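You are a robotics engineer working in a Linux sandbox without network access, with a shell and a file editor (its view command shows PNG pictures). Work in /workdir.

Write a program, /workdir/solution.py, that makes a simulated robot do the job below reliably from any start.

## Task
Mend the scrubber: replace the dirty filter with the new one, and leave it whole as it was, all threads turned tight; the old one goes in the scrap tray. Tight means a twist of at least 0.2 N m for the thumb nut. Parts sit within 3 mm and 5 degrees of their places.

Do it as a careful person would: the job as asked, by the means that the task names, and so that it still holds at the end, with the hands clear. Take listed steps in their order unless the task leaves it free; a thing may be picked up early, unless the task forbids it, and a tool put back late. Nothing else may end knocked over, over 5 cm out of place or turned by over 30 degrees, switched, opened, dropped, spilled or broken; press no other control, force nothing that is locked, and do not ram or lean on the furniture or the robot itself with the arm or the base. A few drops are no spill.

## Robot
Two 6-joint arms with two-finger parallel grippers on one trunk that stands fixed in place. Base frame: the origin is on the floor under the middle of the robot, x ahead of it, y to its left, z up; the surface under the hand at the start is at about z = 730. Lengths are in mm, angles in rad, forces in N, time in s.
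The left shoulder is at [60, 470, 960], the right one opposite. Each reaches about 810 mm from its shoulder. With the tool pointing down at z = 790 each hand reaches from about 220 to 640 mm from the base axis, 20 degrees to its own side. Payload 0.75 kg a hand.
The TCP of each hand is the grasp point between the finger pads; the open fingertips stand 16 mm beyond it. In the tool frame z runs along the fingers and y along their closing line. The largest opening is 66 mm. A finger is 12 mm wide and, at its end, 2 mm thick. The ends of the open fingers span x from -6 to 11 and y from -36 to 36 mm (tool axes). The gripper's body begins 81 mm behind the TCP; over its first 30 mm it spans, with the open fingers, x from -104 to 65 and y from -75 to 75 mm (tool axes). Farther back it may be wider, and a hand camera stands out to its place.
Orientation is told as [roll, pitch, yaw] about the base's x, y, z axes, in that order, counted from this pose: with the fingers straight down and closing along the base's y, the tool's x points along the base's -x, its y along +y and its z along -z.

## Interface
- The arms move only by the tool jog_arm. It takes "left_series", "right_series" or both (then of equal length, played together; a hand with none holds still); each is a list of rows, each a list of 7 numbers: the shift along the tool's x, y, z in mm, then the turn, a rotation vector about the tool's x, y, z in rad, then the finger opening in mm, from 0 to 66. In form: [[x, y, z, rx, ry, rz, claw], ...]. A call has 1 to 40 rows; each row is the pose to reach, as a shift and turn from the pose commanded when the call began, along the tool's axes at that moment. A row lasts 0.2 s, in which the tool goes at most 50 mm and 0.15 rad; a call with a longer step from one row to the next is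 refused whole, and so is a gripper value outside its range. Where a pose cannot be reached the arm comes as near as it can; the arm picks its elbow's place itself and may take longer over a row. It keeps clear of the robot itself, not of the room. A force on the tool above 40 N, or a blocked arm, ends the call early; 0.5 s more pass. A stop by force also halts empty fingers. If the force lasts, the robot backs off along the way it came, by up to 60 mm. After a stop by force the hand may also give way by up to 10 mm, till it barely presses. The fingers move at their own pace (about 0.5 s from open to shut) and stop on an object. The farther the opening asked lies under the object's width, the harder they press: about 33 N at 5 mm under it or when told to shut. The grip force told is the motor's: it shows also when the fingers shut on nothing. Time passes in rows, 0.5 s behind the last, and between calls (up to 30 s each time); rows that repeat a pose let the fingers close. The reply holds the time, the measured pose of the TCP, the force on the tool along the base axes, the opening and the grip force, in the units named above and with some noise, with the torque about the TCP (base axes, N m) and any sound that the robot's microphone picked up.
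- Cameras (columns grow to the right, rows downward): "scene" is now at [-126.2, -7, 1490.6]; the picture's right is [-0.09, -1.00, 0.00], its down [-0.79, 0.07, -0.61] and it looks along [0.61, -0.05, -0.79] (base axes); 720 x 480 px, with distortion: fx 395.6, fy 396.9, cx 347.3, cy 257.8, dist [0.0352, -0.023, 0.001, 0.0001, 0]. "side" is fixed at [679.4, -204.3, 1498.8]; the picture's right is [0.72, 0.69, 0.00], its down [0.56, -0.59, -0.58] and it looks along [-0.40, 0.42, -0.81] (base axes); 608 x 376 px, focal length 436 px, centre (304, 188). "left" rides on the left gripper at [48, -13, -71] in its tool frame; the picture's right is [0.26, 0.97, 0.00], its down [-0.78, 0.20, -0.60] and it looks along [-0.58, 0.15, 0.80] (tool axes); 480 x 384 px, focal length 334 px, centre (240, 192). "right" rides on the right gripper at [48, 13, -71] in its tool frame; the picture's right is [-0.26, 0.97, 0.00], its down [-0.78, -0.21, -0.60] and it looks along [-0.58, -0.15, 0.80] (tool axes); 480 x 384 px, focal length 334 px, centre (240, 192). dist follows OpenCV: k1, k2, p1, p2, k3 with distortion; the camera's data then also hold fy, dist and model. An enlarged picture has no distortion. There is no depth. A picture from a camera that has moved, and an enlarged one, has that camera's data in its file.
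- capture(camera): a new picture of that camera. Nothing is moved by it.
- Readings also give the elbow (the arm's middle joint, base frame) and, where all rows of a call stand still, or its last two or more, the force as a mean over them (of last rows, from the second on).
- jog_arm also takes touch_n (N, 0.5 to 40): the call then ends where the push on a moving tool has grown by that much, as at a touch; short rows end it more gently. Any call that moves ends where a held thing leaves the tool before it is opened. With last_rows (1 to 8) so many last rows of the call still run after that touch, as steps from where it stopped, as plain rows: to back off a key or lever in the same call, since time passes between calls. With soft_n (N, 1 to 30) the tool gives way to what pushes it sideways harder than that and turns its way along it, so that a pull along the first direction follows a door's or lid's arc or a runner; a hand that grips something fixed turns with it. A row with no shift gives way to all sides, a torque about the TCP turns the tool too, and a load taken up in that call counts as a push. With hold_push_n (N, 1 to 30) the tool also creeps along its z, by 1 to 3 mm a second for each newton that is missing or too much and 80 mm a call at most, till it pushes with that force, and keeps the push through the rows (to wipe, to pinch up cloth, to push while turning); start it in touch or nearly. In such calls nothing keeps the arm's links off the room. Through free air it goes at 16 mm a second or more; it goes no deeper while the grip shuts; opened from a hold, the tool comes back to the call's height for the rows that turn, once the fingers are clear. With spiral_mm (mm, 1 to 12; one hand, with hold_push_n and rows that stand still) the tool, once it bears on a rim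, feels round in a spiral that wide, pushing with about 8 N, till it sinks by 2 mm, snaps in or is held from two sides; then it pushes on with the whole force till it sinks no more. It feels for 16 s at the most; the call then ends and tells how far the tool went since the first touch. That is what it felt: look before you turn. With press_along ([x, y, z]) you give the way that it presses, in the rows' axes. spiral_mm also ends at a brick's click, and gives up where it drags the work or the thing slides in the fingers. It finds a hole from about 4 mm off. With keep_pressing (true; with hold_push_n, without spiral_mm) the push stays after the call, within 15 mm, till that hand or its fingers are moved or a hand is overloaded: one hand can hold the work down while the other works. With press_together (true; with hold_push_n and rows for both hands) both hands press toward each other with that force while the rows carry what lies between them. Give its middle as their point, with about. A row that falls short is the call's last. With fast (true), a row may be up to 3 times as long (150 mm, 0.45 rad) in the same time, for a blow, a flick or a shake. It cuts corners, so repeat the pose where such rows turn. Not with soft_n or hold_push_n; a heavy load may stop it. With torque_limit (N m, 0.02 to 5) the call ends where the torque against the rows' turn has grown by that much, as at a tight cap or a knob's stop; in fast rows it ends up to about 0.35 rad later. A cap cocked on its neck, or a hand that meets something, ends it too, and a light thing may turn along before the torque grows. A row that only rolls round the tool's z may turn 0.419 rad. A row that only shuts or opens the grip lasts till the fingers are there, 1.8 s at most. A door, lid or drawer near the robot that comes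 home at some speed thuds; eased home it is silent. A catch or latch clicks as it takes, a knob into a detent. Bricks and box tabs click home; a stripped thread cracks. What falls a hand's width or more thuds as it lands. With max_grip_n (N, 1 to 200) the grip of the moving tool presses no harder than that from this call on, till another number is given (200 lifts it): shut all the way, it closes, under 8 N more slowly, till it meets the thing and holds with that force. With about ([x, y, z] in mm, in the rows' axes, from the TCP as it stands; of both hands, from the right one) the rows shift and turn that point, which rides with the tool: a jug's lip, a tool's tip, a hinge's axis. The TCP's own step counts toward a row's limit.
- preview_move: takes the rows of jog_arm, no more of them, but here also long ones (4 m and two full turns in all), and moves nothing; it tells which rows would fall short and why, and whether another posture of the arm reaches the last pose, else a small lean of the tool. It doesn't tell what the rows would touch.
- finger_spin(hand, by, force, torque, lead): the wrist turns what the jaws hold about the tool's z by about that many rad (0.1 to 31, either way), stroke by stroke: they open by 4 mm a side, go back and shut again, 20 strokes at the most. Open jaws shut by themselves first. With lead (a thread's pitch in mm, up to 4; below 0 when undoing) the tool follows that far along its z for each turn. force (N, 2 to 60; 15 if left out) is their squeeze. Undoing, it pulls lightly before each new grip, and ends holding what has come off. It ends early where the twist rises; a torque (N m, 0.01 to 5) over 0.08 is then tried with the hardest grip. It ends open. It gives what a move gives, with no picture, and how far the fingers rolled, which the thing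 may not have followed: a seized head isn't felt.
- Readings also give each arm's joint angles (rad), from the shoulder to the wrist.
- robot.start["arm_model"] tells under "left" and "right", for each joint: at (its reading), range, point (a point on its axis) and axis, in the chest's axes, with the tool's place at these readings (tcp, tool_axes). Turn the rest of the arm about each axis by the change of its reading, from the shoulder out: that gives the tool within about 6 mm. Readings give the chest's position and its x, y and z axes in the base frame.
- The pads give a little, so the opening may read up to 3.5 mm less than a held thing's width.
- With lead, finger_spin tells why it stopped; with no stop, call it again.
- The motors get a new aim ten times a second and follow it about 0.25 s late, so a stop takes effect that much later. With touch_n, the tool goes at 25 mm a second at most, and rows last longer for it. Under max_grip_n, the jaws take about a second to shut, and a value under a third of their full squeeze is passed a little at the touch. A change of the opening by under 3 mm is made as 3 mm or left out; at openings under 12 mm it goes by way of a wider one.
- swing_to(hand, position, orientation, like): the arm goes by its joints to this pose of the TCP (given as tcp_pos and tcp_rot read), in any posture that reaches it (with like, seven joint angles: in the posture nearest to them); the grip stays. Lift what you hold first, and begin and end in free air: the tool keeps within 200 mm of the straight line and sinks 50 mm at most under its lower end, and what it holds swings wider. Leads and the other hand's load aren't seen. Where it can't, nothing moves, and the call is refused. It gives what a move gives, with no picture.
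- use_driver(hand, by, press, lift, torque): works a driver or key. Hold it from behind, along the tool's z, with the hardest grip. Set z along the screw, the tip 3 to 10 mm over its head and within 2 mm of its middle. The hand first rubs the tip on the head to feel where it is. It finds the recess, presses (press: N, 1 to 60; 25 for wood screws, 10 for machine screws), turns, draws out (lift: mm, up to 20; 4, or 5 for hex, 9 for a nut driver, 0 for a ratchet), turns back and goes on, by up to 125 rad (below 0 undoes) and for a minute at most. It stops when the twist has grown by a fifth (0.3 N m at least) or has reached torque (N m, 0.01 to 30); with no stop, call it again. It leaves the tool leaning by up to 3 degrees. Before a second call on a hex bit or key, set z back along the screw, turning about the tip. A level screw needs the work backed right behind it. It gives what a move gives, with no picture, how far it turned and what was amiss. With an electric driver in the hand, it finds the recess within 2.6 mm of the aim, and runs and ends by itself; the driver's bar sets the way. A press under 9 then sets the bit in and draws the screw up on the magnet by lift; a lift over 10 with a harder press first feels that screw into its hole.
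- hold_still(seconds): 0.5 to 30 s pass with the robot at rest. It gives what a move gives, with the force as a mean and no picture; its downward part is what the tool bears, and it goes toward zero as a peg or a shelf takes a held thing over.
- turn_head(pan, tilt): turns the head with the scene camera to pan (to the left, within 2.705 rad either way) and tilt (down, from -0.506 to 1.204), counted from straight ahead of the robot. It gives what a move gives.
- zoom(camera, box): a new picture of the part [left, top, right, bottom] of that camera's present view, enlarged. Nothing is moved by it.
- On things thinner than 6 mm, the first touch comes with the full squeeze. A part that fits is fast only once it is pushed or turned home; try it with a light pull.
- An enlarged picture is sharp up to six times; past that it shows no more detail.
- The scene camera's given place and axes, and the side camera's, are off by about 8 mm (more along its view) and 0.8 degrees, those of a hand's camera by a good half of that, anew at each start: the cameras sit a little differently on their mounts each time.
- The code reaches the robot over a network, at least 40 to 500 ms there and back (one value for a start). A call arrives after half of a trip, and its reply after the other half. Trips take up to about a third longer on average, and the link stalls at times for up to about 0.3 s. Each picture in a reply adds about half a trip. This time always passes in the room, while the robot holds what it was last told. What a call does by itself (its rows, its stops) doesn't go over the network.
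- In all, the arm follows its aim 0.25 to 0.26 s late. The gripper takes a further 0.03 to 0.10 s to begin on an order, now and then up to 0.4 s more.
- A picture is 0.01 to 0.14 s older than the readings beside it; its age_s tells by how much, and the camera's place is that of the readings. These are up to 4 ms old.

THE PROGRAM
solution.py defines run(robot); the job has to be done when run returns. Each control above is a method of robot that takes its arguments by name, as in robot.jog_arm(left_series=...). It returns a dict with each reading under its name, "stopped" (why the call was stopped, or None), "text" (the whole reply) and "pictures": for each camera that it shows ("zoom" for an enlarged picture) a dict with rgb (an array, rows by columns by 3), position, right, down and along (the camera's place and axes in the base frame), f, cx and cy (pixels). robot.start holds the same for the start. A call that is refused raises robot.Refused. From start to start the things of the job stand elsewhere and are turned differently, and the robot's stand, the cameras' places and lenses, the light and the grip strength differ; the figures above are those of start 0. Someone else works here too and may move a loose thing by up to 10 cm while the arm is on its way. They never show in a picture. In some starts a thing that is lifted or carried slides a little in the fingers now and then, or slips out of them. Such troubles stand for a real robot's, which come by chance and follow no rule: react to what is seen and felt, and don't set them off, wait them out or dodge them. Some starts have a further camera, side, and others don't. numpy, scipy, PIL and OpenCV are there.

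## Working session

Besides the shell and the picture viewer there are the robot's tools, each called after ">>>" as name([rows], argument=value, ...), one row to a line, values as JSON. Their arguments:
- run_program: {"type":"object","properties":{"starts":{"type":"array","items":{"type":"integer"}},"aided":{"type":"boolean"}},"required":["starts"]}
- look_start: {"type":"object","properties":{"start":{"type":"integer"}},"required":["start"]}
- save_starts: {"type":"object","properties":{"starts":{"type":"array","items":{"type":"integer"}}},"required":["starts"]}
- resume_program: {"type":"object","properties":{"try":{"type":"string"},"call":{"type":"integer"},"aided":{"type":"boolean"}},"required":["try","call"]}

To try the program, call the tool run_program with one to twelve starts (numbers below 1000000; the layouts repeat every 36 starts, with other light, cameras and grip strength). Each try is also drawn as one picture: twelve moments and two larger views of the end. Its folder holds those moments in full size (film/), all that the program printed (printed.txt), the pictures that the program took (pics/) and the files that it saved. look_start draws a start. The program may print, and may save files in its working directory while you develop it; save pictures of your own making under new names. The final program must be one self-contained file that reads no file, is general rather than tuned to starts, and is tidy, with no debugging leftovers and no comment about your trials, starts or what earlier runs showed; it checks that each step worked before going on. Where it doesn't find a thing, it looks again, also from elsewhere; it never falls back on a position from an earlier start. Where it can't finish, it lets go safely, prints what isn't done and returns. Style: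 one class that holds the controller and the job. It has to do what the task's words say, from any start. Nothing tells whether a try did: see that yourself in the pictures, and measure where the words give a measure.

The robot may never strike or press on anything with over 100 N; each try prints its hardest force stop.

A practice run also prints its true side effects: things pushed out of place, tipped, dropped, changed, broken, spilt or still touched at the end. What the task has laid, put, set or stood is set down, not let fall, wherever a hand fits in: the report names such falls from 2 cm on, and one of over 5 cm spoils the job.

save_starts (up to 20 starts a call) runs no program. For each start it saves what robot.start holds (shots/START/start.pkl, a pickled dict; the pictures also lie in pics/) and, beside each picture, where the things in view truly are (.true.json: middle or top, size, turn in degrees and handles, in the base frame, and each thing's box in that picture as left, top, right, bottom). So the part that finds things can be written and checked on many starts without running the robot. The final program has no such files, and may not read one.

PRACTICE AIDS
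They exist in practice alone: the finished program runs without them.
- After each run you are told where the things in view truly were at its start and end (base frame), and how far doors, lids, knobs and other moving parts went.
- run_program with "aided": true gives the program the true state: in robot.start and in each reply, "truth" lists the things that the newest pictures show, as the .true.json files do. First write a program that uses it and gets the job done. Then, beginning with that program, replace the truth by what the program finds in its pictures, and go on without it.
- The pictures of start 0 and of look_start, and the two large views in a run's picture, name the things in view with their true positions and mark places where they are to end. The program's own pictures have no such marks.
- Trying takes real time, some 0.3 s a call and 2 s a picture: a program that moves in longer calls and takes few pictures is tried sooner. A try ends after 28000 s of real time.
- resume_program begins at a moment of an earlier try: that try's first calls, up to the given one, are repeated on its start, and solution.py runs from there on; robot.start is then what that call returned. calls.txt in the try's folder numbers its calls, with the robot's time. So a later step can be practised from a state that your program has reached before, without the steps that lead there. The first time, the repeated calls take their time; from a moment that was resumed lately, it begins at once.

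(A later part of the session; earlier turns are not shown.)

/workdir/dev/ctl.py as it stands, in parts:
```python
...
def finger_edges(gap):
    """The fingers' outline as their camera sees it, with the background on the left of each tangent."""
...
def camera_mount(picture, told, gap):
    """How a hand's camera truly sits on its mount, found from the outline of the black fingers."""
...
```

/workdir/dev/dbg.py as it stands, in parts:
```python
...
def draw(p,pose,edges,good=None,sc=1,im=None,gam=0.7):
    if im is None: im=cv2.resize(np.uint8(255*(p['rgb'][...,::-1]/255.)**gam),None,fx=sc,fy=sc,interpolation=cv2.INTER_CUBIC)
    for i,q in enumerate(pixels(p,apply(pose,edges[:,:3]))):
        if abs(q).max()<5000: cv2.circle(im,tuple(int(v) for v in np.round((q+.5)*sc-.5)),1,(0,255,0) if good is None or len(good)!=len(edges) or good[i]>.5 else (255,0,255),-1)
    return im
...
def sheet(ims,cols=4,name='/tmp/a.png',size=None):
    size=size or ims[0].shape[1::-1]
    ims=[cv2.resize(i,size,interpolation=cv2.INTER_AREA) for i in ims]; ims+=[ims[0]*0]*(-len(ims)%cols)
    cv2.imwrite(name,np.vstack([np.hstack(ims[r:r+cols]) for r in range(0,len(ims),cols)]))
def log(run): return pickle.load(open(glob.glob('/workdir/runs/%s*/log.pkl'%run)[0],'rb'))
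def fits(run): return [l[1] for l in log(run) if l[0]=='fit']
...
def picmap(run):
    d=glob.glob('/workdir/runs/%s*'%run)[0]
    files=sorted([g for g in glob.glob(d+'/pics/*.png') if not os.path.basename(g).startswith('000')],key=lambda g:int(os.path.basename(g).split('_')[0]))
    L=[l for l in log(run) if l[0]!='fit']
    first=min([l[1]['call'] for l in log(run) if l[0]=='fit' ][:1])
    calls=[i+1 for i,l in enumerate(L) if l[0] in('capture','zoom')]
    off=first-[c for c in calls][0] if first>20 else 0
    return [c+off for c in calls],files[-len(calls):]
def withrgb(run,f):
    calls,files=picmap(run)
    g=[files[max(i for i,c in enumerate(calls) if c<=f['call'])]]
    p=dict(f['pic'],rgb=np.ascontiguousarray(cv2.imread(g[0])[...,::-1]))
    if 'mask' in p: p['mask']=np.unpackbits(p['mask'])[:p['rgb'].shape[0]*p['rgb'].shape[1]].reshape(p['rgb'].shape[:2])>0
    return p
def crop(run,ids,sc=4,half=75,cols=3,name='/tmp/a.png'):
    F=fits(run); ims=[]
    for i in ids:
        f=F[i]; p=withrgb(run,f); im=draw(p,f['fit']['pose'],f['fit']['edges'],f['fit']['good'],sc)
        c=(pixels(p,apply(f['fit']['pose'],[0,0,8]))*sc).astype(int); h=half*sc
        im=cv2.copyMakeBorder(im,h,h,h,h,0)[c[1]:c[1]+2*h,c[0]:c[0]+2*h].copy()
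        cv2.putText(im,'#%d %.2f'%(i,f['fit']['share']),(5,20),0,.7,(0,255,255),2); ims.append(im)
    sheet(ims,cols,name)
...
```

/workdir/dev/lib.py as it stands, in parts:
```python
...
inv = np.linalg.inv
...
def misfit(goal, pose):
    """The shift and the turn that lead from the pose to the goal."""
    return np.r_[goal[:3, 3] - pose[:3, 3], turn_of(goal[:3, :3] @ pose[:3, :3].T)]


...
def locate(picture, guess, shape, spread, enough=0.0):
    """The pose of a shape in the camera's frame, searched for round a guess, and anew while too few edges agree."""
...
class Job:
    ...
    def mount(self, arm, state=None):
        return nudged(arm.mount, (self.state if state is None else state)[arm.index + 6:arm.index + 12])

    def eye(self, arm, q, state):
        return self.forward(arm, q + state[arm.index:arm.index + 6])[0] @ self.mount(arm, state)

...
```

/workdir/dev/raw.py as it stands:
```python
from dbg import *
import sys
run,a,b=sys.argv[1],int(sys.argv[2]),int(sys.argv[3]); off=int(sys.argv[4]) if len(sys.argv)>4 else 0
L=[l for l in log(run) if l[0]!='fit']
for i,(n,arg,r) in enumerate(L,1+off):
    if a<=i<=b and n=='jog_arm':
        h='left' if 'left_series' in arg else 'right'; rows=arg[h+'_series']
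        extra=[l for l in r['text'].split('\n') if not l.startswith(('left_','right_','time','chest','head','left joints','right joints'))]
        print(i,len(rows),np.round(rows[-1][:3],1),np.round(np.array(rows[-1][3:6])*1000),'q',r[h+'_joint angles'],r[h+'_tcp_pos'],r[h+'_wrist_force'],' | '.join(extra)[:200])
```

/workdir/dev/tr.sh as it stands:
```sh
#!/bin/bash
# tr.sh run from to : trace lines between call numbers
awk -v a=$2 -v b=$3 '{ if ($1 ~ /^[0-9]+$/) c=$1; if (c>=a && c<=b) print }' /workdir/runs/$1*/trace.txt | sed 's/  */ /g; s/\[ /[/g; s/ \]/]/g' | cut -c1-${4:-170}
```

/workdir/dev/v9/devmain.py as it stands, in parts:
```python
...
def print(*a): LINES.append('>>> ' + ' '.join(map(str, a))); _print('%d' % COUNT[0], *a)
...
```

```bash
cd /workdir/dev; cat > t17.py <<'E'
from dbg import *
import glob
for d in sorted(glob.glob('../runs/032_*'))+sorted(glob.glob('../runs/030_*')):
    cks=sorted(glob.glob(d+'/ck_*.pkl'),key=lambda g:int(g.split('_')[-1][:-4]))
    c,v=pickle.load(open(cks[min(2,len(cks)-1)],'rb'))
    print(d[-12:],*[(misfit(a.mount,a.told_mount)*[1,1,1,57,57,57]).round(1) for a in v['arms']],v['state'][6:9].round(1),v['state'][26].round(1),(v['state'][:6]*1e3).round())
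run='032_start157'; F=fits(run); c,v=pickle.load(open(glob.glob('../runs/%s/ck_2_*'%run)[0],'rb')); a=v['arms'][0]
ims=[]
p=dict(withrgb(run,F[79]))
im=draw(p,inv(a.mount),finger_edges(24.3),None,2); ims.append(draw(p,F[79]['fit']['pose'],F[79]['fit']['edges'],F[79]['fit']['good'],2,im))
p['rgb']=cv2.imread('../runs/%s/pics/000_left.png'%run)[...,::-1] if os.path.exists('../runs/%s/pics/000_left.png'%run) else p['rgb']
ims.append(draw(p,inv(a.mount),finger_edges(66),None,2))
sheet(ims,2)
E
python t17.py
```

```text
032_start154 [-6.4 -6.7  6.1  0.1 -0.1 -0.3] [-2.1  4.1  3.7  0.   0.2  0.2] [-0.2 -0.   0. ] 739.3 [  2.  -3.   7. -20. -12. -17.]
032_start155 [-2.3  4.   0.8  0.   0.1  0.1] [ 7.4 -0.7 -8.1 -0.1  0.  -0. ] [0.1 0.1 0. ] 739.2 [ -0.  -3.   5.  -3. -11. -45.]
032_start156 [ 5.5 -2.9 -8.1 -0.   0.   0.2] [-4.9 -3.8 11.8 -0.2  0.2  0.3] [ 0.2 -0.  -0. ] 739.4 [-10.   0. -12.  31.  -5. -20.]
032_start157 [ 9.1 -1.2 -4.2  0.1  0.  -0.1] [-5.2 -3.5 -1.8  0.2 -0.1  0.2] [ 1.8 -0.5 -0.1] 737.8 [-11. -13.  -3.  -5.  23. -79.]
032_start158 [-11.4  -1.   16.6  -0.2  -0.3   0.1] [-3.   0.8  7.1  0.3  0.1 -0.4] [-0.2 -0.1 -0. ] 738.7 [ -7.  10. -18.   1.  45.  -7.]
032_start159 [-2.9  0.4  1.1  0.   0.1  0. ] [ 2.7 -3.   5.9  0.  -0.1  0.4] [0.  0.1 0. ] 739.2 [  5.   1.  -7. -17.  16.   4.]
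032_start160 [ 6.4  2.9 -1.5  0.2  0.  -0.1] [ 3.7 -3.9 -0.3 -0.   0.1  0.1] [ 0.1 -0.  -0. ] 738.8 [ 30.   2.  -9. -41. -32. -91.]
032_start161 [ 2.7  0.4  3.6 -0.2  0.1  0. ] [-1.1 -0.6  4.  -0.   0.2  0. ] [-0.1 -0.1 -0. ] 739.3 [-12.  -6.   3.  61. -27. -43.]
032_start162 [-2.5  2.   0.7  0.1  0.  -0.1] [ 5.7  1.1 -0.4 -0.1  0.1  0.1] [-0.   0.1  0. ] 739.5 [  1.  -6.   4. -19. -43.  38.]
032_start163 [ 0.7 -1.2  1.1  0.2 -0.  -0.3] [-5.3 -1.2  1.9 -0.4  0.1 -0.1] [-0.1  0.  -0. ] 738.8 [ 17.  13. -18. -65.  22.  21.]
032_start164 [-1.8  4.   7.2 -0.3  0.1  0. ] [ 3.8  1.6 -6.5  0.   0.2 -0.2] [-0.1 -0.1  0. ] 738.8 [  4.  -5.   3.  10.   2. -30.]
032_start165 [-1.3 -3.6  2.4 -0.2  0.   0.1] [ 6.5 -0.1 -5.7 -0.1  0.1  0.3] [-0.1  0.   0. ] 739.4 [-1. -7.  6. 28.  0.  7.]
030_start142 [-10.5   1.8   7.1   0.2   0.1  -0.3] [-1.  -0.8 -5.   0.3 -0.  -0. ] [-0.3  0.   0. ] 739.6 [ -1.  -3.   2. -25.  36. -15.]
030_start143 [ 6.4 -0.9 -6.9  0.1  0.1 -0. ] [ 0.9  2.2  0.1  0.1 -0.  -0.1] [ 0.1 -0.2 -0. ] 738.7 [-21.   1.  -3.  35.  20. -70.]
030_start144 [-0.2 -3.1  1.4  0.3  0.  -0.3] [-2.1  1.5 -1.5 -0.2 -0.1 -0. ] [-0.1 -0.2  0. ] 738.7 [ 14.  10. -18. -62.  22. -57.]
030_start145 [-4.7 -1.2 -0.8 -0.2  0.1  0.3] [11.  -0.4 -5.4 -0.1  0.2  0.2] [-0.1 -0.   0. ] 739.3 [-23. -20.  26.  97. -31.  33.]
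030_start146 [ 1.2 -1.4  0.5 -0.1  0.1  0.1] [-3.3 -3.2  0.2  0.3 -0.1 -0.5] [ 0.1 -0.   0. ] 739.3 [ -3. -13.  16.  35. -41.  35.]
030_start147 [ 5.2 -4.7  0.1  0.2  0.1 -0.2] [-5.6 -2.8  4.4  0.  -0.   0.4] [ 0.1 -0.1  0. ] 738.7 [ 12.   1.  -3. -28.  -0.  42.]
030_start148 [-5.3 -3.8  4.3 -0.3 -0.   0.5] [-0.   2.6 -3.   0.   0.1  0. ] [ 0.1  0.1 -0. ] 739.0 [ 23.   9. -12. -81. -26.  12.]
030_start149 [1.1 0.7 1.3 0.  0.1 0. ] [ 1.1 -1.   2.3 -0.3  0.1  0.4] [ 0.  -0.1 -0. ] 739.2 [-11.  -1.   1.  -3.   7. -41.]
030_start150 [-1.2 -1.7 -1.4  0.1 -0.  -0.4] [-1.5 -4.   4.1  0.  -0.   0. ] [ 0.1 -0.  -0. ] 738.7 [-22.  -3.  -0.  40.  25. -45.]
030_start151 [ 2.5 -3.4 -3.7  0.4 -0.1 -0.4] [ 3.2  0.1  5.5 -0.   0.   0.1] [-0. -0.  0.] 738.8 [ 26.  10.  -8. -86.  26. -84.]
030_start152 [-0.7 -1.5  0.9 -0.   0.2  0.1] [-4.6  0.9 10.8 -0.2 -0.   0.1] [-0.   0.1  0. ] 738.8 [ -7.  -4.  -0.  28.  -6. -38.]
030_start153 [ 6.8 -1.4 -1.8 -0.2  0.   0.2] [-2.2  1.3  7.1  0.1 -0.1 -0.3] [ 0.1 -0.2 -0. ] 738.8 [-15.   8. -17.  16.  48.  16.]
```

View /tmp/a.png

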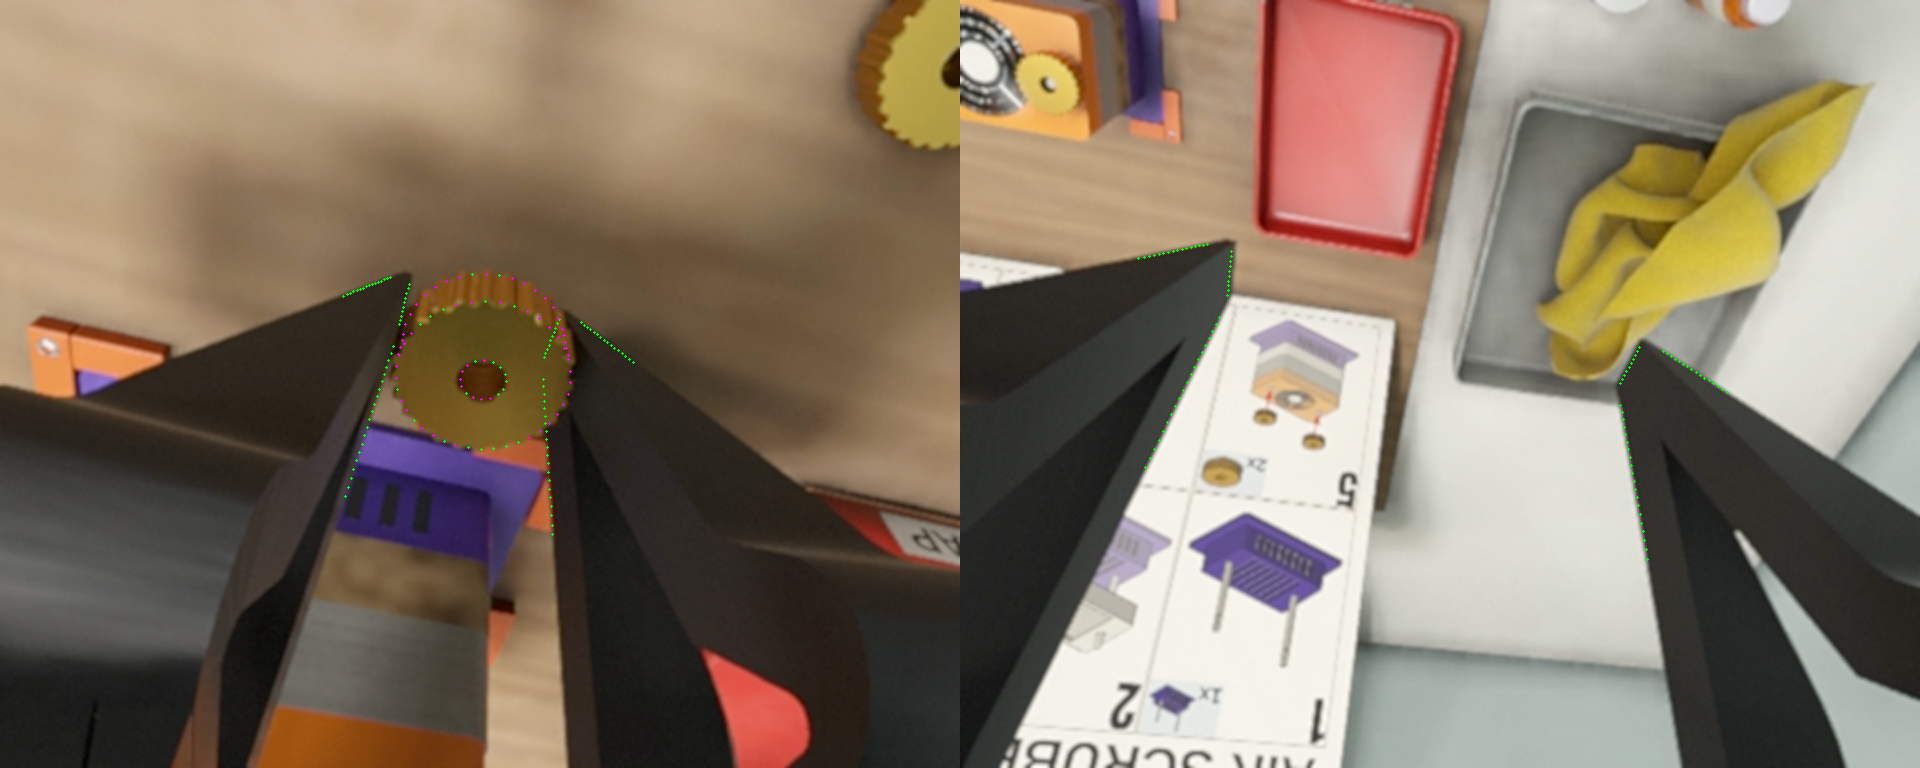

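```bash
cd /workdir/dev; cat > t17.py <<'E'
from dbg import *
import glob,sys,json
def pics(run):
    calls,files=picmap(run); L=[l for l in log(run) if l[0]!='fit']; out=[]
    for f in fits(run):
        if 'q' in f['pic'] and (not out or out[-1][0]!=f['call']):
            hand=L[f['call']-1][1]['camera']; r=[l[2] for l in L[:f['call']] if 'left_finger_gap' in l[2]][-1]
            out.append((f['call'],hand,r[hand+'_finger_gap'],r[hand+'_grasp_force'],f))
    return out
if __name__=='__main__':
  for run in sys.argv[1:]:
    c,v=pickle.load(open(glob.glob('../runs/%s/ck_2_*'%run)[0],'rb')); a=v['arms'][0]
    print(run,(misfit(a.mount,a.told_mount)*[1,1,1,57,57,57]).round(1))
    for call,hand,gap,force,f in [p for p in pics(run) if p[1]=='left' and p[3]<5][:9]:
        p=withrgb(run,f); p.pop('mask')
        m=camera_mount(p,a.told_mount,gap); print(call,gap,(misfit(m,a.told_mount)*[1,1,1,57,57,57]).round(1),p['f'])
E
python t17.py 032_start157 032_start158; cat ../runs/032_start157/pics/000_left.json; head -c 1500 ../runs/032_start157/calls.txt
```

```text
032_start157 [ 9.1 -1.2 -4.2  0.1  0.  -0.1]
7 66.0 [ 9.3 -1.3 -5.2  0.1  0.1  0. ] 333.8
9 66.0 [ 9.2 -1.4 -4.8  0.1  0.1 -0.2] 333.8
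11 66.0 [ 9.1 -1.4 -4.2  0.2  0.1 -0.2] 333.8
21 40.0 [ 9.1 -1.3 -5.5  0.1  0.1  0. ] 333.8
23 40.0 [ 9.2 -1.4 -5.3  0.1  0.   0. ] 333.8
24 40.0 [ 9.2 -1.3 -5.3  0.1  0.   0. ] 333.8
41 39.6 [ 9.1 -0.7  4.9  0.2  0.  -0.1] 333.8
59 39.6 [ 9.1 -0.7  4.8  0.2  0.  -0.1] 333.8
76 39.6 [ 9.2 -1.4 -5.6  0.   0.1  0.1] 333.8
032_start158 [-11.4  -1.   16.6  -0.2  -0.3   0.1]
7 66.0 [-11.4  -0.9  16.5  -0.2  -0.3   0.2] 333.8
9 66.0 [-11.4  -1.1  16.7  -0.3  -0.3   0.2] 333.8
11 66.0 [-11.3  -1.   16.8  -0.2  -0.3   0.2] 333.8
21 40.1 [-11.6  -0.9  16.2  -0.   -0.    0.1] 333.8
24 40.1 [-11.5  -0.9  16.2  -0.1  -0.1   0.2] 333.8
25 40.1 [-11.5  -0.9  16.2  -0.1  -0.1   0.2] 333.8
37 39.4 [-11.7  -0.8  19.    0.2   0.   -0.2] 333.8
53 39.4 [-11.7  -0.9  18.9   0.1   0.   -0.2] 333.8
67 39.4 [-11.8  -0.9  16.4  -0.1  -0.1   0.2] 333.8
{"position": [346.4, 271.9, 1143.0], "right": [-0.2554, 0.9668, 0.009], "down": [0.7814, 0.2009, 0.5907], "along": [0.5693, 0.1579, -0.8068], "f": 333.8, "cx": 240.0, "cy": 192.0, "age_s": 0.028}1 2.7 s jog_arm
2 6.7 s jog_arm
3 8.1 s turn_head
4 8.3 s capture
5 8.7 s zoom
6 14.3 s jog_arm
7 14.6 s capture
8 18.8 s jog_arm
9 19.1 s capture
10 23.3 s jog_arm
11 23.5 s capture
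12 28.3 s jog_arm
13 32.7 s jog_arm
14 33.0 s capture
15 35.9 s jog_arm
16 36.2 s capture
17 41.3 s jog_arm
18 41.5 s zoom
19 42.6 s zoom
20 49.7 s jog_arm
21 49.9 s capture
22 51.5 s jog_arm
23 51.8 s capture
24 52.5 s capture
25 54.0 s jog_arm
26 55.4 s jog_arm
27 56.8 s jog_arm
28 58.1 s jog_arm
29 59.5 s jog_arm
30 60.9 s jog_arm
31 61.9 s jog_arm
32 63.0 s jog_arm
33 64.0 s jog_arm
34 65.4 s jog_arm
35 66.4 s jog_arm
36 67.6 s jog_arm
37 69.0 s jog_arm
38 70.3 s jog_arm
39 71.7 s jog_arm
40 73.0 s jog_arm
41 73.3 s capture
42 74.9 s jog_arm
43 76.3 s jog_arm
44 77.6 s jog_arm
45 79.0 s jog_arm
46 80.4 s jog_arm
47 81.8 s jog_arm
48 83.2 s jog_arm
49 84.2 s jog_arm
50 85.3 s jog_arm
51 86.4 s jog_arm
52 90.0 s jog_arm
53 90.9 s jog_arm
54 92.1 s jog_arm
55 93.5 s jog_arm
56 94.8 s jog_arm
57 96.2 s jog_arm
58 99.7 s jog_arm
59 100.0 s capture
60 101.5 s jog_arm
61 102.9 s jog_arm
62 104.3 s jog_arm
63 105.7 s jog_arm
64 107.0 s jog_arm
65 108.4 s jog_arm
66 109.4 s jog_arm
67 110.5 s jog_arm
68 111.5 s jog_arm
69 115.1 s jog_arm
70 116.0 s jog_arm
71 117.2 s jog_arm
72 118.6 s jog_arm
73 119.9 s jog_arm
74 121.3 s jog_arm
75 125.0 s jog_arm
76 125.2 s capture
77 126.6 s jog_arm
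78 128.0 s jog_arm
79 129.3 s jog_arm
80 130.7 s jog_arm
81 132.1 s jog_arm
82 133.0 s jog_arm
83 134.2 s jog_arm
84
```

```bash
cd /workdir/dev; grep -E "hold|sight" ../runs/032_start157/trace.txt | sed 's/  */ /g; s/\[ /[/g' | cut -c1-150 | awk 'NR<24 || NR>36' | head -60; cat > t18.py <<'E'
from t17 import *
run='032_start157'; P=[p for p in pics(run) if p[1]=='left']
c,v=pickle.load(open(glob.glob('../runs/%s/ck_2_*'%run)[0],'rb')); a=v['arms'][0]
ims=[]
for call,hand,gap,force,f in P:
    if call in (24,41,59,76,139,313,316,323,144,145,146,147,148,149,150):
        p=withrgb(run,f); im=draw(p,inv(a.mount),finger_edges(gap),None,3)[200:900,300:1200].copy(); cv2.putText(im,'%d %.1f'%(call,gap),(5,30),0,1,(0,255,255),2); ims.append(im)
sheet(ims,3,size=(630,490))
E
python t18.py
```

```text
7 t14 sight left True #3 0.66 [-5.2 0.6 -8.4 -0.3 -0.2 4. ] s1 [426.9 85.4 738.8] -89.6 [13 -8 -12 -8 18 -49] 
9 t19 sight left True #4 0.74 [6.3 5.3 -0.7 0.5 -0.4 0.2] s10 [421.9 90.3 736.9] -89.7 [14 -49 61 -12 -10 -52] 
11 t23 sight left True #5 0.64 [5.4 -3.4 0.8 0.5 0.2 -0.1] s35 [429.5 86.3 736.6] -90.9 [-1 -15 3 -10 15 -89] 
14 t33 sight right True #6 0.76 [-1.1 5.3 -11. 2.5 -4.4 1.6] s4 [433.2 91.1 737.1] -90.4 [-19 -9 2 80 -26 7] 
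16 t36 sight right True #7 0.85 [-0.2 -2.6 -0.5 0.1 0.2 -0.1] s5 [431.6 90. 737.6] -90.2 [-21 -7 -4 80 -15 0] 
21 t50 sight left True #10 0.66 [-1.4 -2. -0.2 0.4 0.2 -0.3] s8 [431.2 90.2 738.1] -90.2 [-10 -13 -5 -8 22 -81] 
23 t52 sight left True #11 0.65 [0.3 0.3 -0.1 0.4 0.1 0.1] s2 [431.2 90. 737.9] -90.1 [-10 -12 -5 -7 23 -80] 
24 t52 sight left True #12 0.65 [0.1 0.1 -0.1 0.2 0. 0. ] s1 [431.1 89.9 737.9] -90.1 [-11 -12 -6 -7 24 -80] 
41 t73 sight left True #14 0.66 [-0.3 0.7 -0.4 0.2 -0.1 0.2] s3 [431.4 90.2 737.8] -90.0 [-11 -12 -6 -6 24 -81] 
59 t100 sight left True #16 0.65 [0.4 0. 0.1 0.1 0.1 -0.2] s1 [431.4 90. 737.8] -90.1 [-11 -12 -6 -6 25 -82] 
76 t125 sight left True #18 0.66 [-0.5 0.1 0.1 0. 0. 0. ] s1 [431.4 90.3 737.8] -90.1 [-11 -12 -6 -6 24 -81] 
91 t147 sight left True #20 0.65 [0.9 -0.2 -0.1 0.1 -0. 0.2] s2 [431. 89.9 737.8] -89.9 [-11 -13 -5 -6 24 -81] 
105 t168 sight left True #22 0.66 [-0.5 -0.2 -0.1 0. 0. 0.2] s1 [430.8 90.2 737.9] -89.7 [-11 -13 -4 -5 24 -80] 
118 t188 sight left True #24 0.66 [0.1 -0.1 0.1 0. 0. 0.3] s1 [430.7 90.1 737.9] -89.5 [-11 -13 -4 -5 24 -80] 
130 t206 sight left True #26 0.67 [-0.6 -0.3 -0. 0. 0.1 -0. ] s1 [430.5 90.4 737.8] -89.5 [-11 -13 -4 -5 24 -80] 
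144 t223 sight left True #28 0.64 [-0. 0.4 0.1 0.1 0.1 -0.1] s1 [430.6 90.4 737.8] -89.5 [-11 -13 -3 -5 23 -79] 
153 t236 hold left nut True #30 0.53 [-1. -1.8 3. 0.6 0.4 -0. ] [-2.9 0.2 3.3 1. 0.4 0. ]
156 t243 hold left nut True #37 0.60 [-0.5 -0.4 1.2 0.1 -0.7 -0. ] [-3.4 -0.2 4.5 1.1 -0.3 -0. ]
163 t257 hold left nut True #43 0.55 [0. 0. -0. -0.1 0.1 -0. ] [-3.3 -0.2 4.5 1.1 -0.2 -0. ]
170 t275 sight left True #45 0.65 [0.4 1.2 0.5 0. -0.2 -0.1] s1 [430.8 90. 737.8] -89.4 [-9 -12 -4 -5 24 -73] 
172 t277 sight left True #46 0.67 [0.2 -0.2 -0.1 -0. 0.1 -0.1] s0 [430.9 89.8 737.7] -89.4 [-10 -11 -5 -5 25 -74] 
173 t277 sight left True #47 0.67 [-0. -0. -0.1 -0. 0.1 -0. ] s0 [430.9 89.7 737.7] -89.5 [-10 -11 -6 -5 25 -74] 
191 t300 sight left True #50 0.53 [-0.4 -1.1 0.1 0.4 0. -0.2] s7 [430. 90. 738.2] -89.6 [-10 -11 -7 -4 27 -75] 
349 t573 hold right nut True #109 0.58 [-0. -0.2 0.2 0.1 -1.4 0. ] [-6.1 -0.3 9. 1.3 -1.6 -0. ]
358 t593 hold right nut True #115 0.53 [0.1 0.1 -0.3 -0.1 1. 0. ] [-6. -0.1 8.7 1.2 -0.6 0. ]
364 t606 hold right nut True #121 0.48 [-0.2 0. 0.2 0.1 0.5 -0. ] [-6.2 -0.1 8.9 1.3 -0.1 0. ]
370 t621 hold right nut True #127 0.55 [-0.2 -0. 0.2 -0. 0.8 -0. ] [-6.4 -0.1 9.1 1.2 0.7 0. ]
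376 t635 hold right nut True #133 0.55 [0.3 0. -0.2 0.1 -1. -0. ] [-6.1 -0.1 8.9 1.4 -0.3 0. ]
383 t651 hold right nut True #139 0.54 [-0.1 -0. 0.2 -0. 0.1 0. ] [-6.1 -0.1 9. 1.3 -0.2 0. ]
389 t668 hold right nut True #145 0.54 [-0.1 -0.2 0.2 -0. -1.4 0. ] [-6.2 -0.3 9.3 1.3 -1.6 -0. ]
```

View /tmp/a.png

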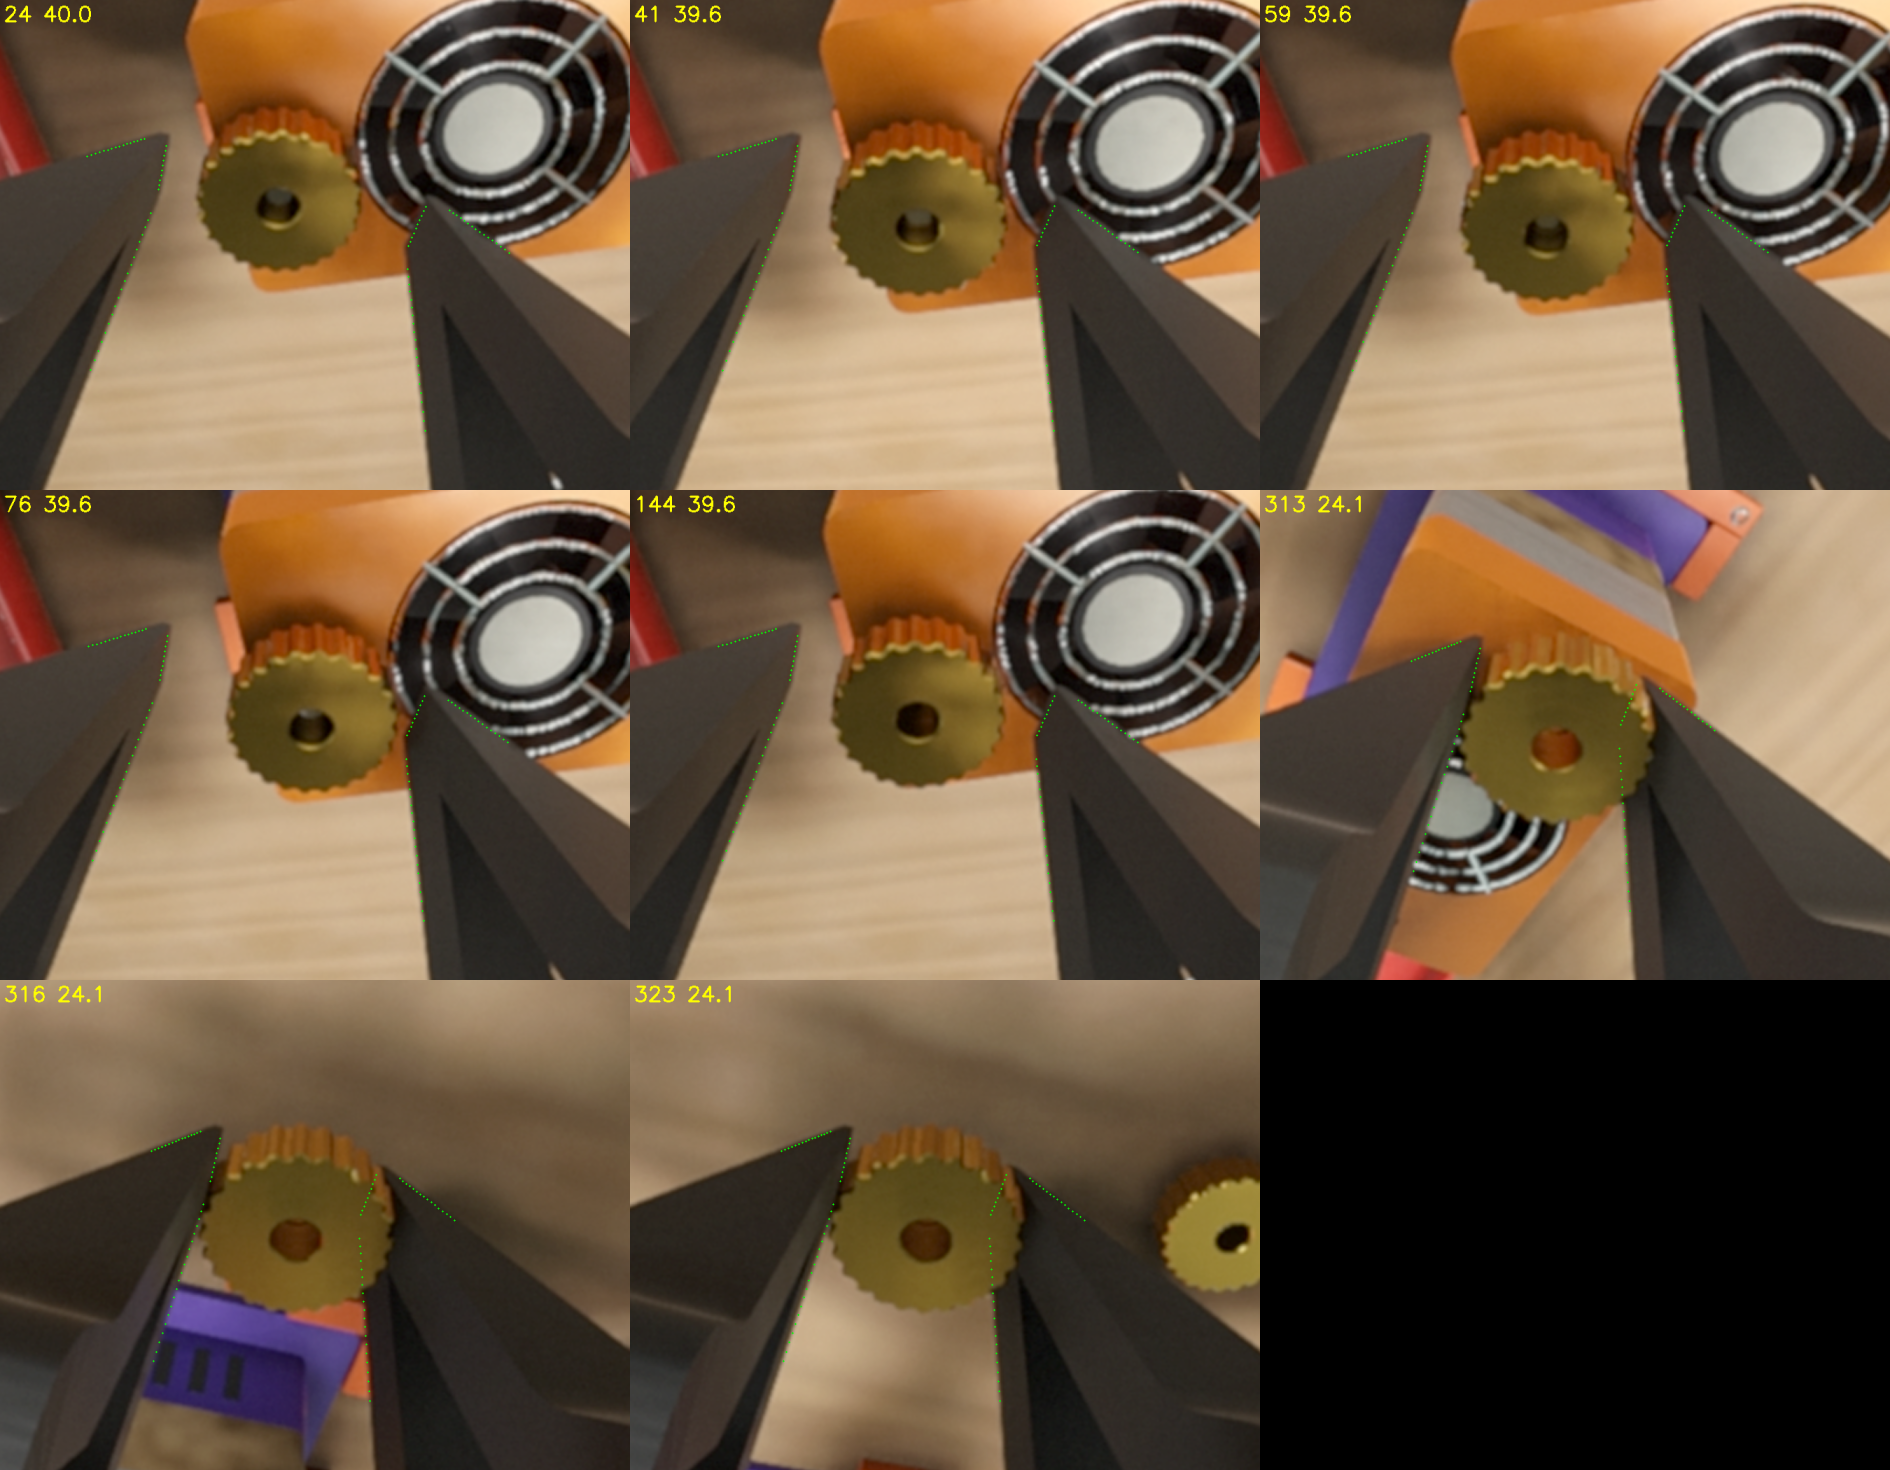

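```bash
cd /workdir/dev; cat > t18.py <<'E'
from dbg import *
run='032_start157'; F=fits(run); ims=[]
for i in (3,4,5,10,11,14,47,55):
    f=F[i]; p=withrgb(run,f)
    r=locate(p,f['fit']['pose'],f['shape'],(8,8,10,.04,.04,.05),0.99)
    print(i,'%.2f %.2f'%(f['fit']['share'],r.share),(misfit(inv(f['fit']['pose'])@r.pose,np.eye(4))*[1,1,1,57,57,57]).round(1),np.round(f['spread'],3))
    if i in (4,5,10): ims+=[draw(p,f['fit']['pose'],f['fit']['edges'],f['fit']['good'],2),draw(p,r.pose,r.edges,r.good,2)]
sheet(ims[::2]+ims[1::2],3,size=(660,528))
E
python t18.py
```

```text
3 0.66 0.66 [-0. -0. -0. -0. -0. -0.] [ 8.    8.   14.    0.08  0.09  0.1 ]
4 0.74 0.74 [ 0.  0.  0.  0. -0.  0.] [4.25 4.6  4.37 0.02 0.02 0.01]
5 0.64 0.64 [ 0. -0.  0. -0. -0. -0.] [3.14 2.87 2.77 0.01 0.01 0.01]
10 0.66 0.66 [-0.  0. -0.  0.  0.  0.] [2.8  2.92 2.66 0.01 0.01 0.02]
11 0.65 0.65 [-0.  0.  0.  0.  0. -0.] [2.23 2.24 2.12 0.01 0.01 0.01]
14 0.66 0.66 [-0.  -0.  -0.1  0.   0.   0. ] [2.2  2.2  2.03 0.01 0.01 0.01]
47 0.67 0.67 [-0. -0. -0. -0.  0. -0.] [2.18 2.17 1.99 0.01 0.01 0.01]
55 0.60 0.60 [-0. -0. -0.  0.  0. -0.] [2.19 2.18 2.01 0.01 0.01 0.01]
```

View /tmp/a.png

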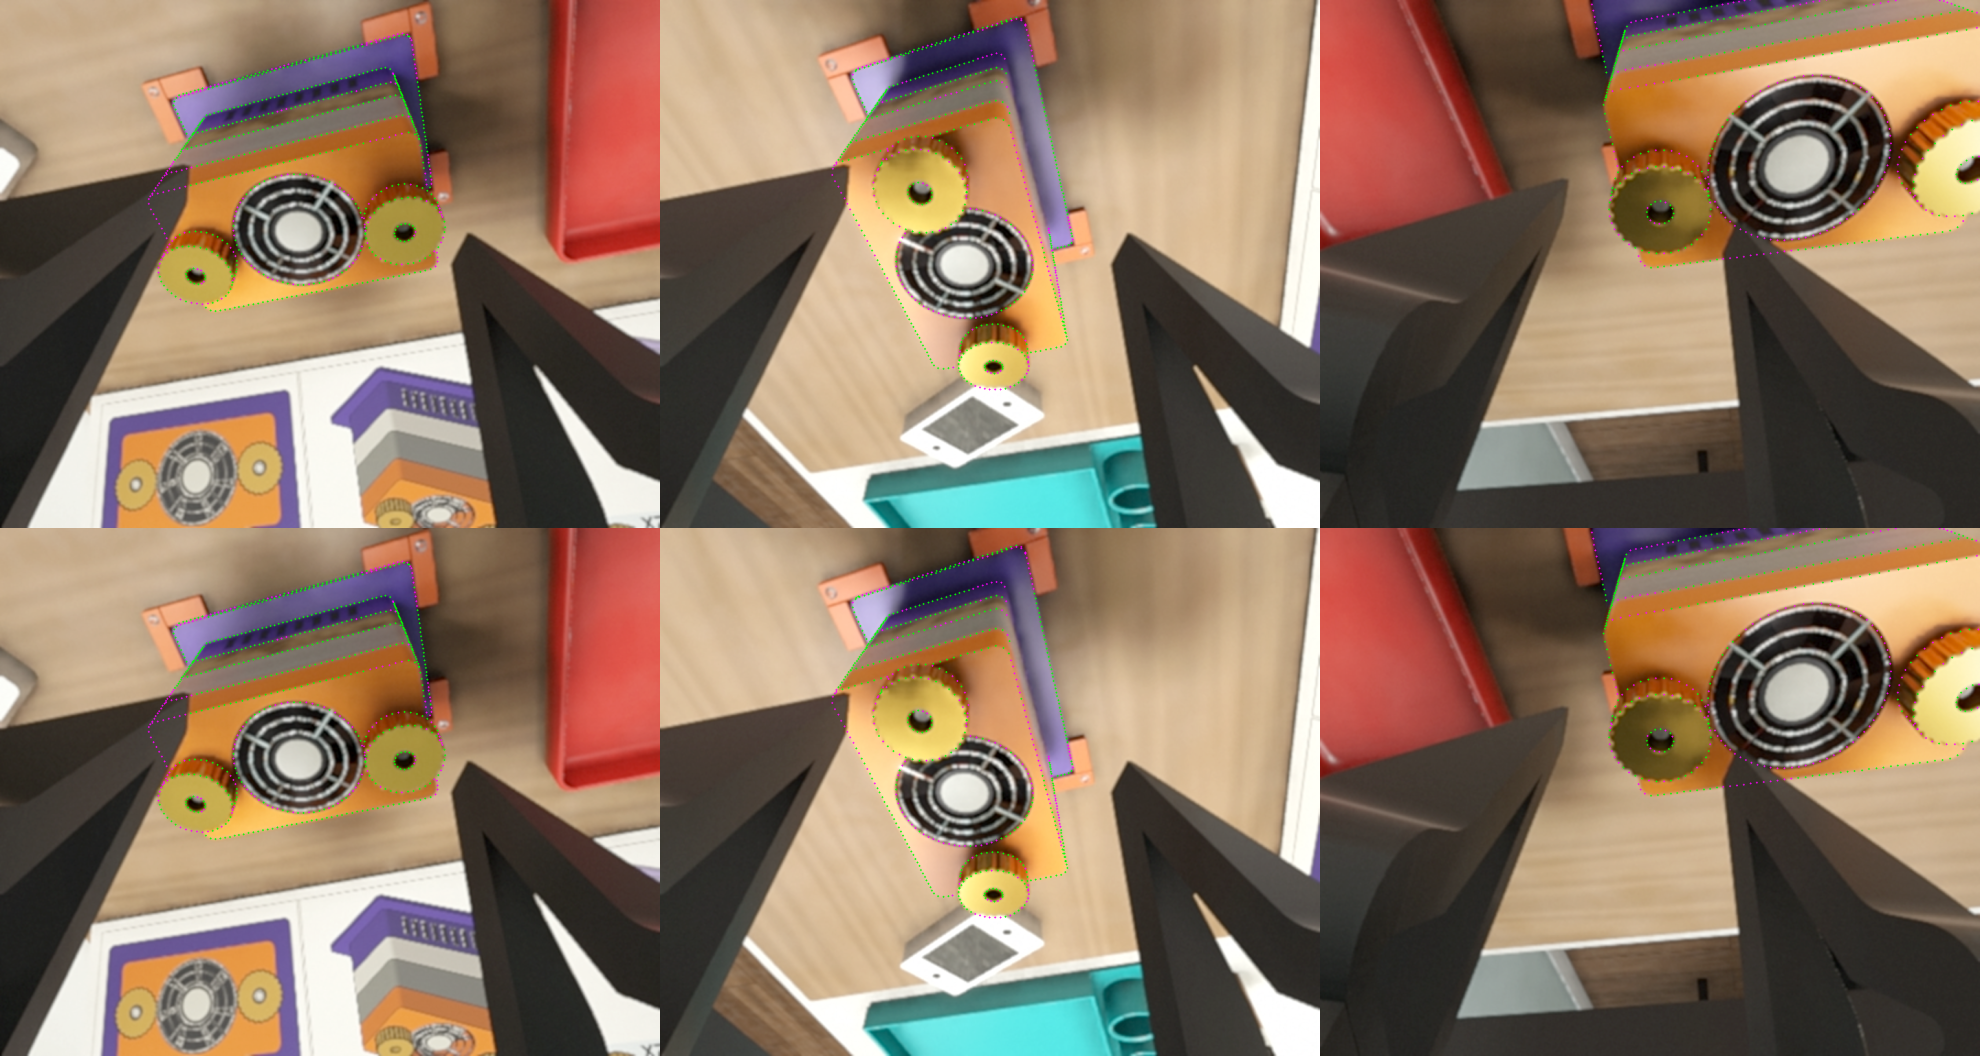

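```bash
cd /workdir/dev; cat > t18.py <<'E'
from dbg import *
run='032_start157'; F=fits(run); ims=[]
c,v=pickle.load(open(glob.glob('../runs/%s/ck_2_*'%run)[0],'rb')); a=v['arms'][0]
for i in (29,30,37,68,71,72,79):
    f=F[i]; p=withrgb(run,f)
    r=locate(p,f['fit']['pose'],f['shape'],(8,8,10,.02,.02,.001),0.99)
    print(i,f['call'],'%.2f %.2f'%(f['fit']['share'],r.share),(a.mount@f['fit']['pose'])[:3,3],(a.mount@r.pose)[:3,3],(p['eye']@r.pose)[:3,3],(p['eye']@inv(a.mount))[:3,3],p['position'],p['age_s'])
crop(run,[29,30,37,68,71,72])
E
python t18.py; python raw.py 032_start157 300 314 | cut -c1-200;  ./tr.sh 032_start157 24 40
```

```text
29 144 0.52 0.52 [ 0.68 -0.19 23.91] [ 0.66 -0.21 23.93] [430.36 126.19 827.15] [429.29 126.37 851.07] [471.6 117.2 915.1] 0.031
30 153 0.53 0.57 [ 0.42  1.   18.07] [ 1.1   0.43 16.98] [431.17 125.58 833.56] [430.93 126.95 850.52] [455.9  86.3 915.1] 0.037
37 156 0.60 0.60 [ 0.93  0.57 16.89] [ 1.19  0.51 16.56] [300.59 119.42 770.4 ] [301.62 119.21 786.97] [252.6 101.4 851.1] 0.027
68 289 0.53 0.53 [-0.83  0.2  26.93] [-0.89  0.24 27.  ] [429.45  53.14 826.57] [429.95  53.07 853.58] [471.5  39.5 917.3] 0.045
71 302 0.52 0.53 [-3.19 -2.44 26.92] [-2.94 -2.57 26.44] [430.07  53.43 828.07] [430.79  50.15 854.58] [471.9  37.5 918.5] 0.019
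72 313 0.31 0.47 [ 0.07  1.91 17.47] [ 2.81  0.98 13.57] [428.11  51.29 835.27] [428.26  54.27 848.84] [449.4  10.4 912.1] 0.034
79 316 0.43 0.49 [ 1.74  1.18 14.92] [ 2.93  0.75 13.34] [342.69 115.54 776.22] [346.12 115.28 789.46] [301.3  97.8 854.9] 0.031
300 3 [-0.4  0.7 -3.7] [-6. -4.  0.] q [0.857, 0.85, 0.0, 0.944, 0.0, 1.33, -1.016] [427.8, 46.3, 847.5] [-0.1, -1.3, -2.8] 
301 5 [0. 0. 0.] [   0.    0. 1734.] q [0.855, 0.838, 0.0, 0.949, -0.002, 1.318, -2.735] [429.4, 44.7, 852.4] [5.6, -6.5, -1.2] 
303 1 [-1.7 -0.9 11.6] [  7. -15.   0.] q [0.855, 0.836, 0.0, 0.955, -0.002, 1.312, -2.751] [429.0, 45.0, 851.8] [-1.0, 1.0, -0.7] 
304 3 [-8.1 -0.9 17.7] [ 16. -37.   4.] q [0.855, 0.84, 0.0, 0.969, -0.002, 1.309, -2.751] [426.8, 47.7, 845.6] [-2.3, 3.0, 0.6] 
305 3 [-1.4  0.4  4.5] [ 4. -8.  1.] q [0.857, 0.85, 0.0, 0.969, -0.002, 1.311, -2.749] [425.2, 48.6, 840.1] [-4.3, 4.6, 0.9] 
306 1 [ 1.1  0.5 -5.6] [-4.  9.  0.] q [0.859, 0.85, 0.0, 0.969, -0.002, 1.314, -2.747] [424.3, 48.1, 840.0] [0.5, -0.6, 0.9] 
307 1 [0. 0. 0.] [0. 0. 0.] q [0.859, 0.85, 0.0, 0.969, -0.005, 1.312, -2.745] [425.5, 49.0, 839.9] [1.7, -0.7, 1.3] 
308 1 [-2.5 -1.6 12.4] [ 11. -20.   1.] q [0.857, 0.853, 0.0, 0.963, -0.005, 1.316, -2.745] [426.0, 49.1, 839.5] [-4.1, 6.4, 4.8] 
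309 14 [0. 0. 0.] [  0.   0. 788.] q [0.853, 0.857, 0.0, 0.956, -0.012, 1.319, 2.735] [428.6, 50.5, 839.3] [-1.4, 4.4, 6.0] 
310 1 [0. 0. 0.] [0. 0. 0.] q [0.853, 0.857, 0.0, 0.956, -0.012, 1.319, 2.744] [428.6, 50.6, 839.3] [-0.6, 3.3, 8.0] 
311 3 [  5.9  -2.7 -33.9] [24. 56. -0.] q [0.859, 0.848, 0.0, 0.96, -0.01, 1.319, 2.747] [426.5, 48.3, 843.1] [4.1, -4.0, -2.3] 
312 3 [ 1.  -0.5 -5.2] [ 4.  9. -0.] q [0.859, 0.841, 0.0, 0.96, -0.007, 1.321, 2.747] [426.0, 47.7, 846.7] [1.9, -2.3, -2.9] 
24 t52 sight left True #12 0.65 [0.1 0.1 -0.1 0.2 0. 0.] s1 [431.1 89.9 737.9] -90.1 [-11 -12 -6 -7 24 -80] 
24 t52 rise -0.38 exp 0.00 #13 0.56 [0.2 -0.3 -0.4 -0. 0. 0.]
30 t61 settle 5 True [-0.5 0.7 -2.5 -0.7 -1.1 0.]
32 t63 TRUE nut 430,121,830,-92,0
32 t63 roll J7 -2.742 gap 24.6 32.8 F [1.5, 1.7, 4.6] M 0.0 [430.8 127.5 847.]
34 t65 TRUE nut 430,121,829,-42,0
34 t65 roll J7 -1.862 gap 24.6 33.3 F [-0.9, 0.2, 11.4] M -0.05 [430.8 125.1 846.7]
39 t72 lift 3 -1.2
```

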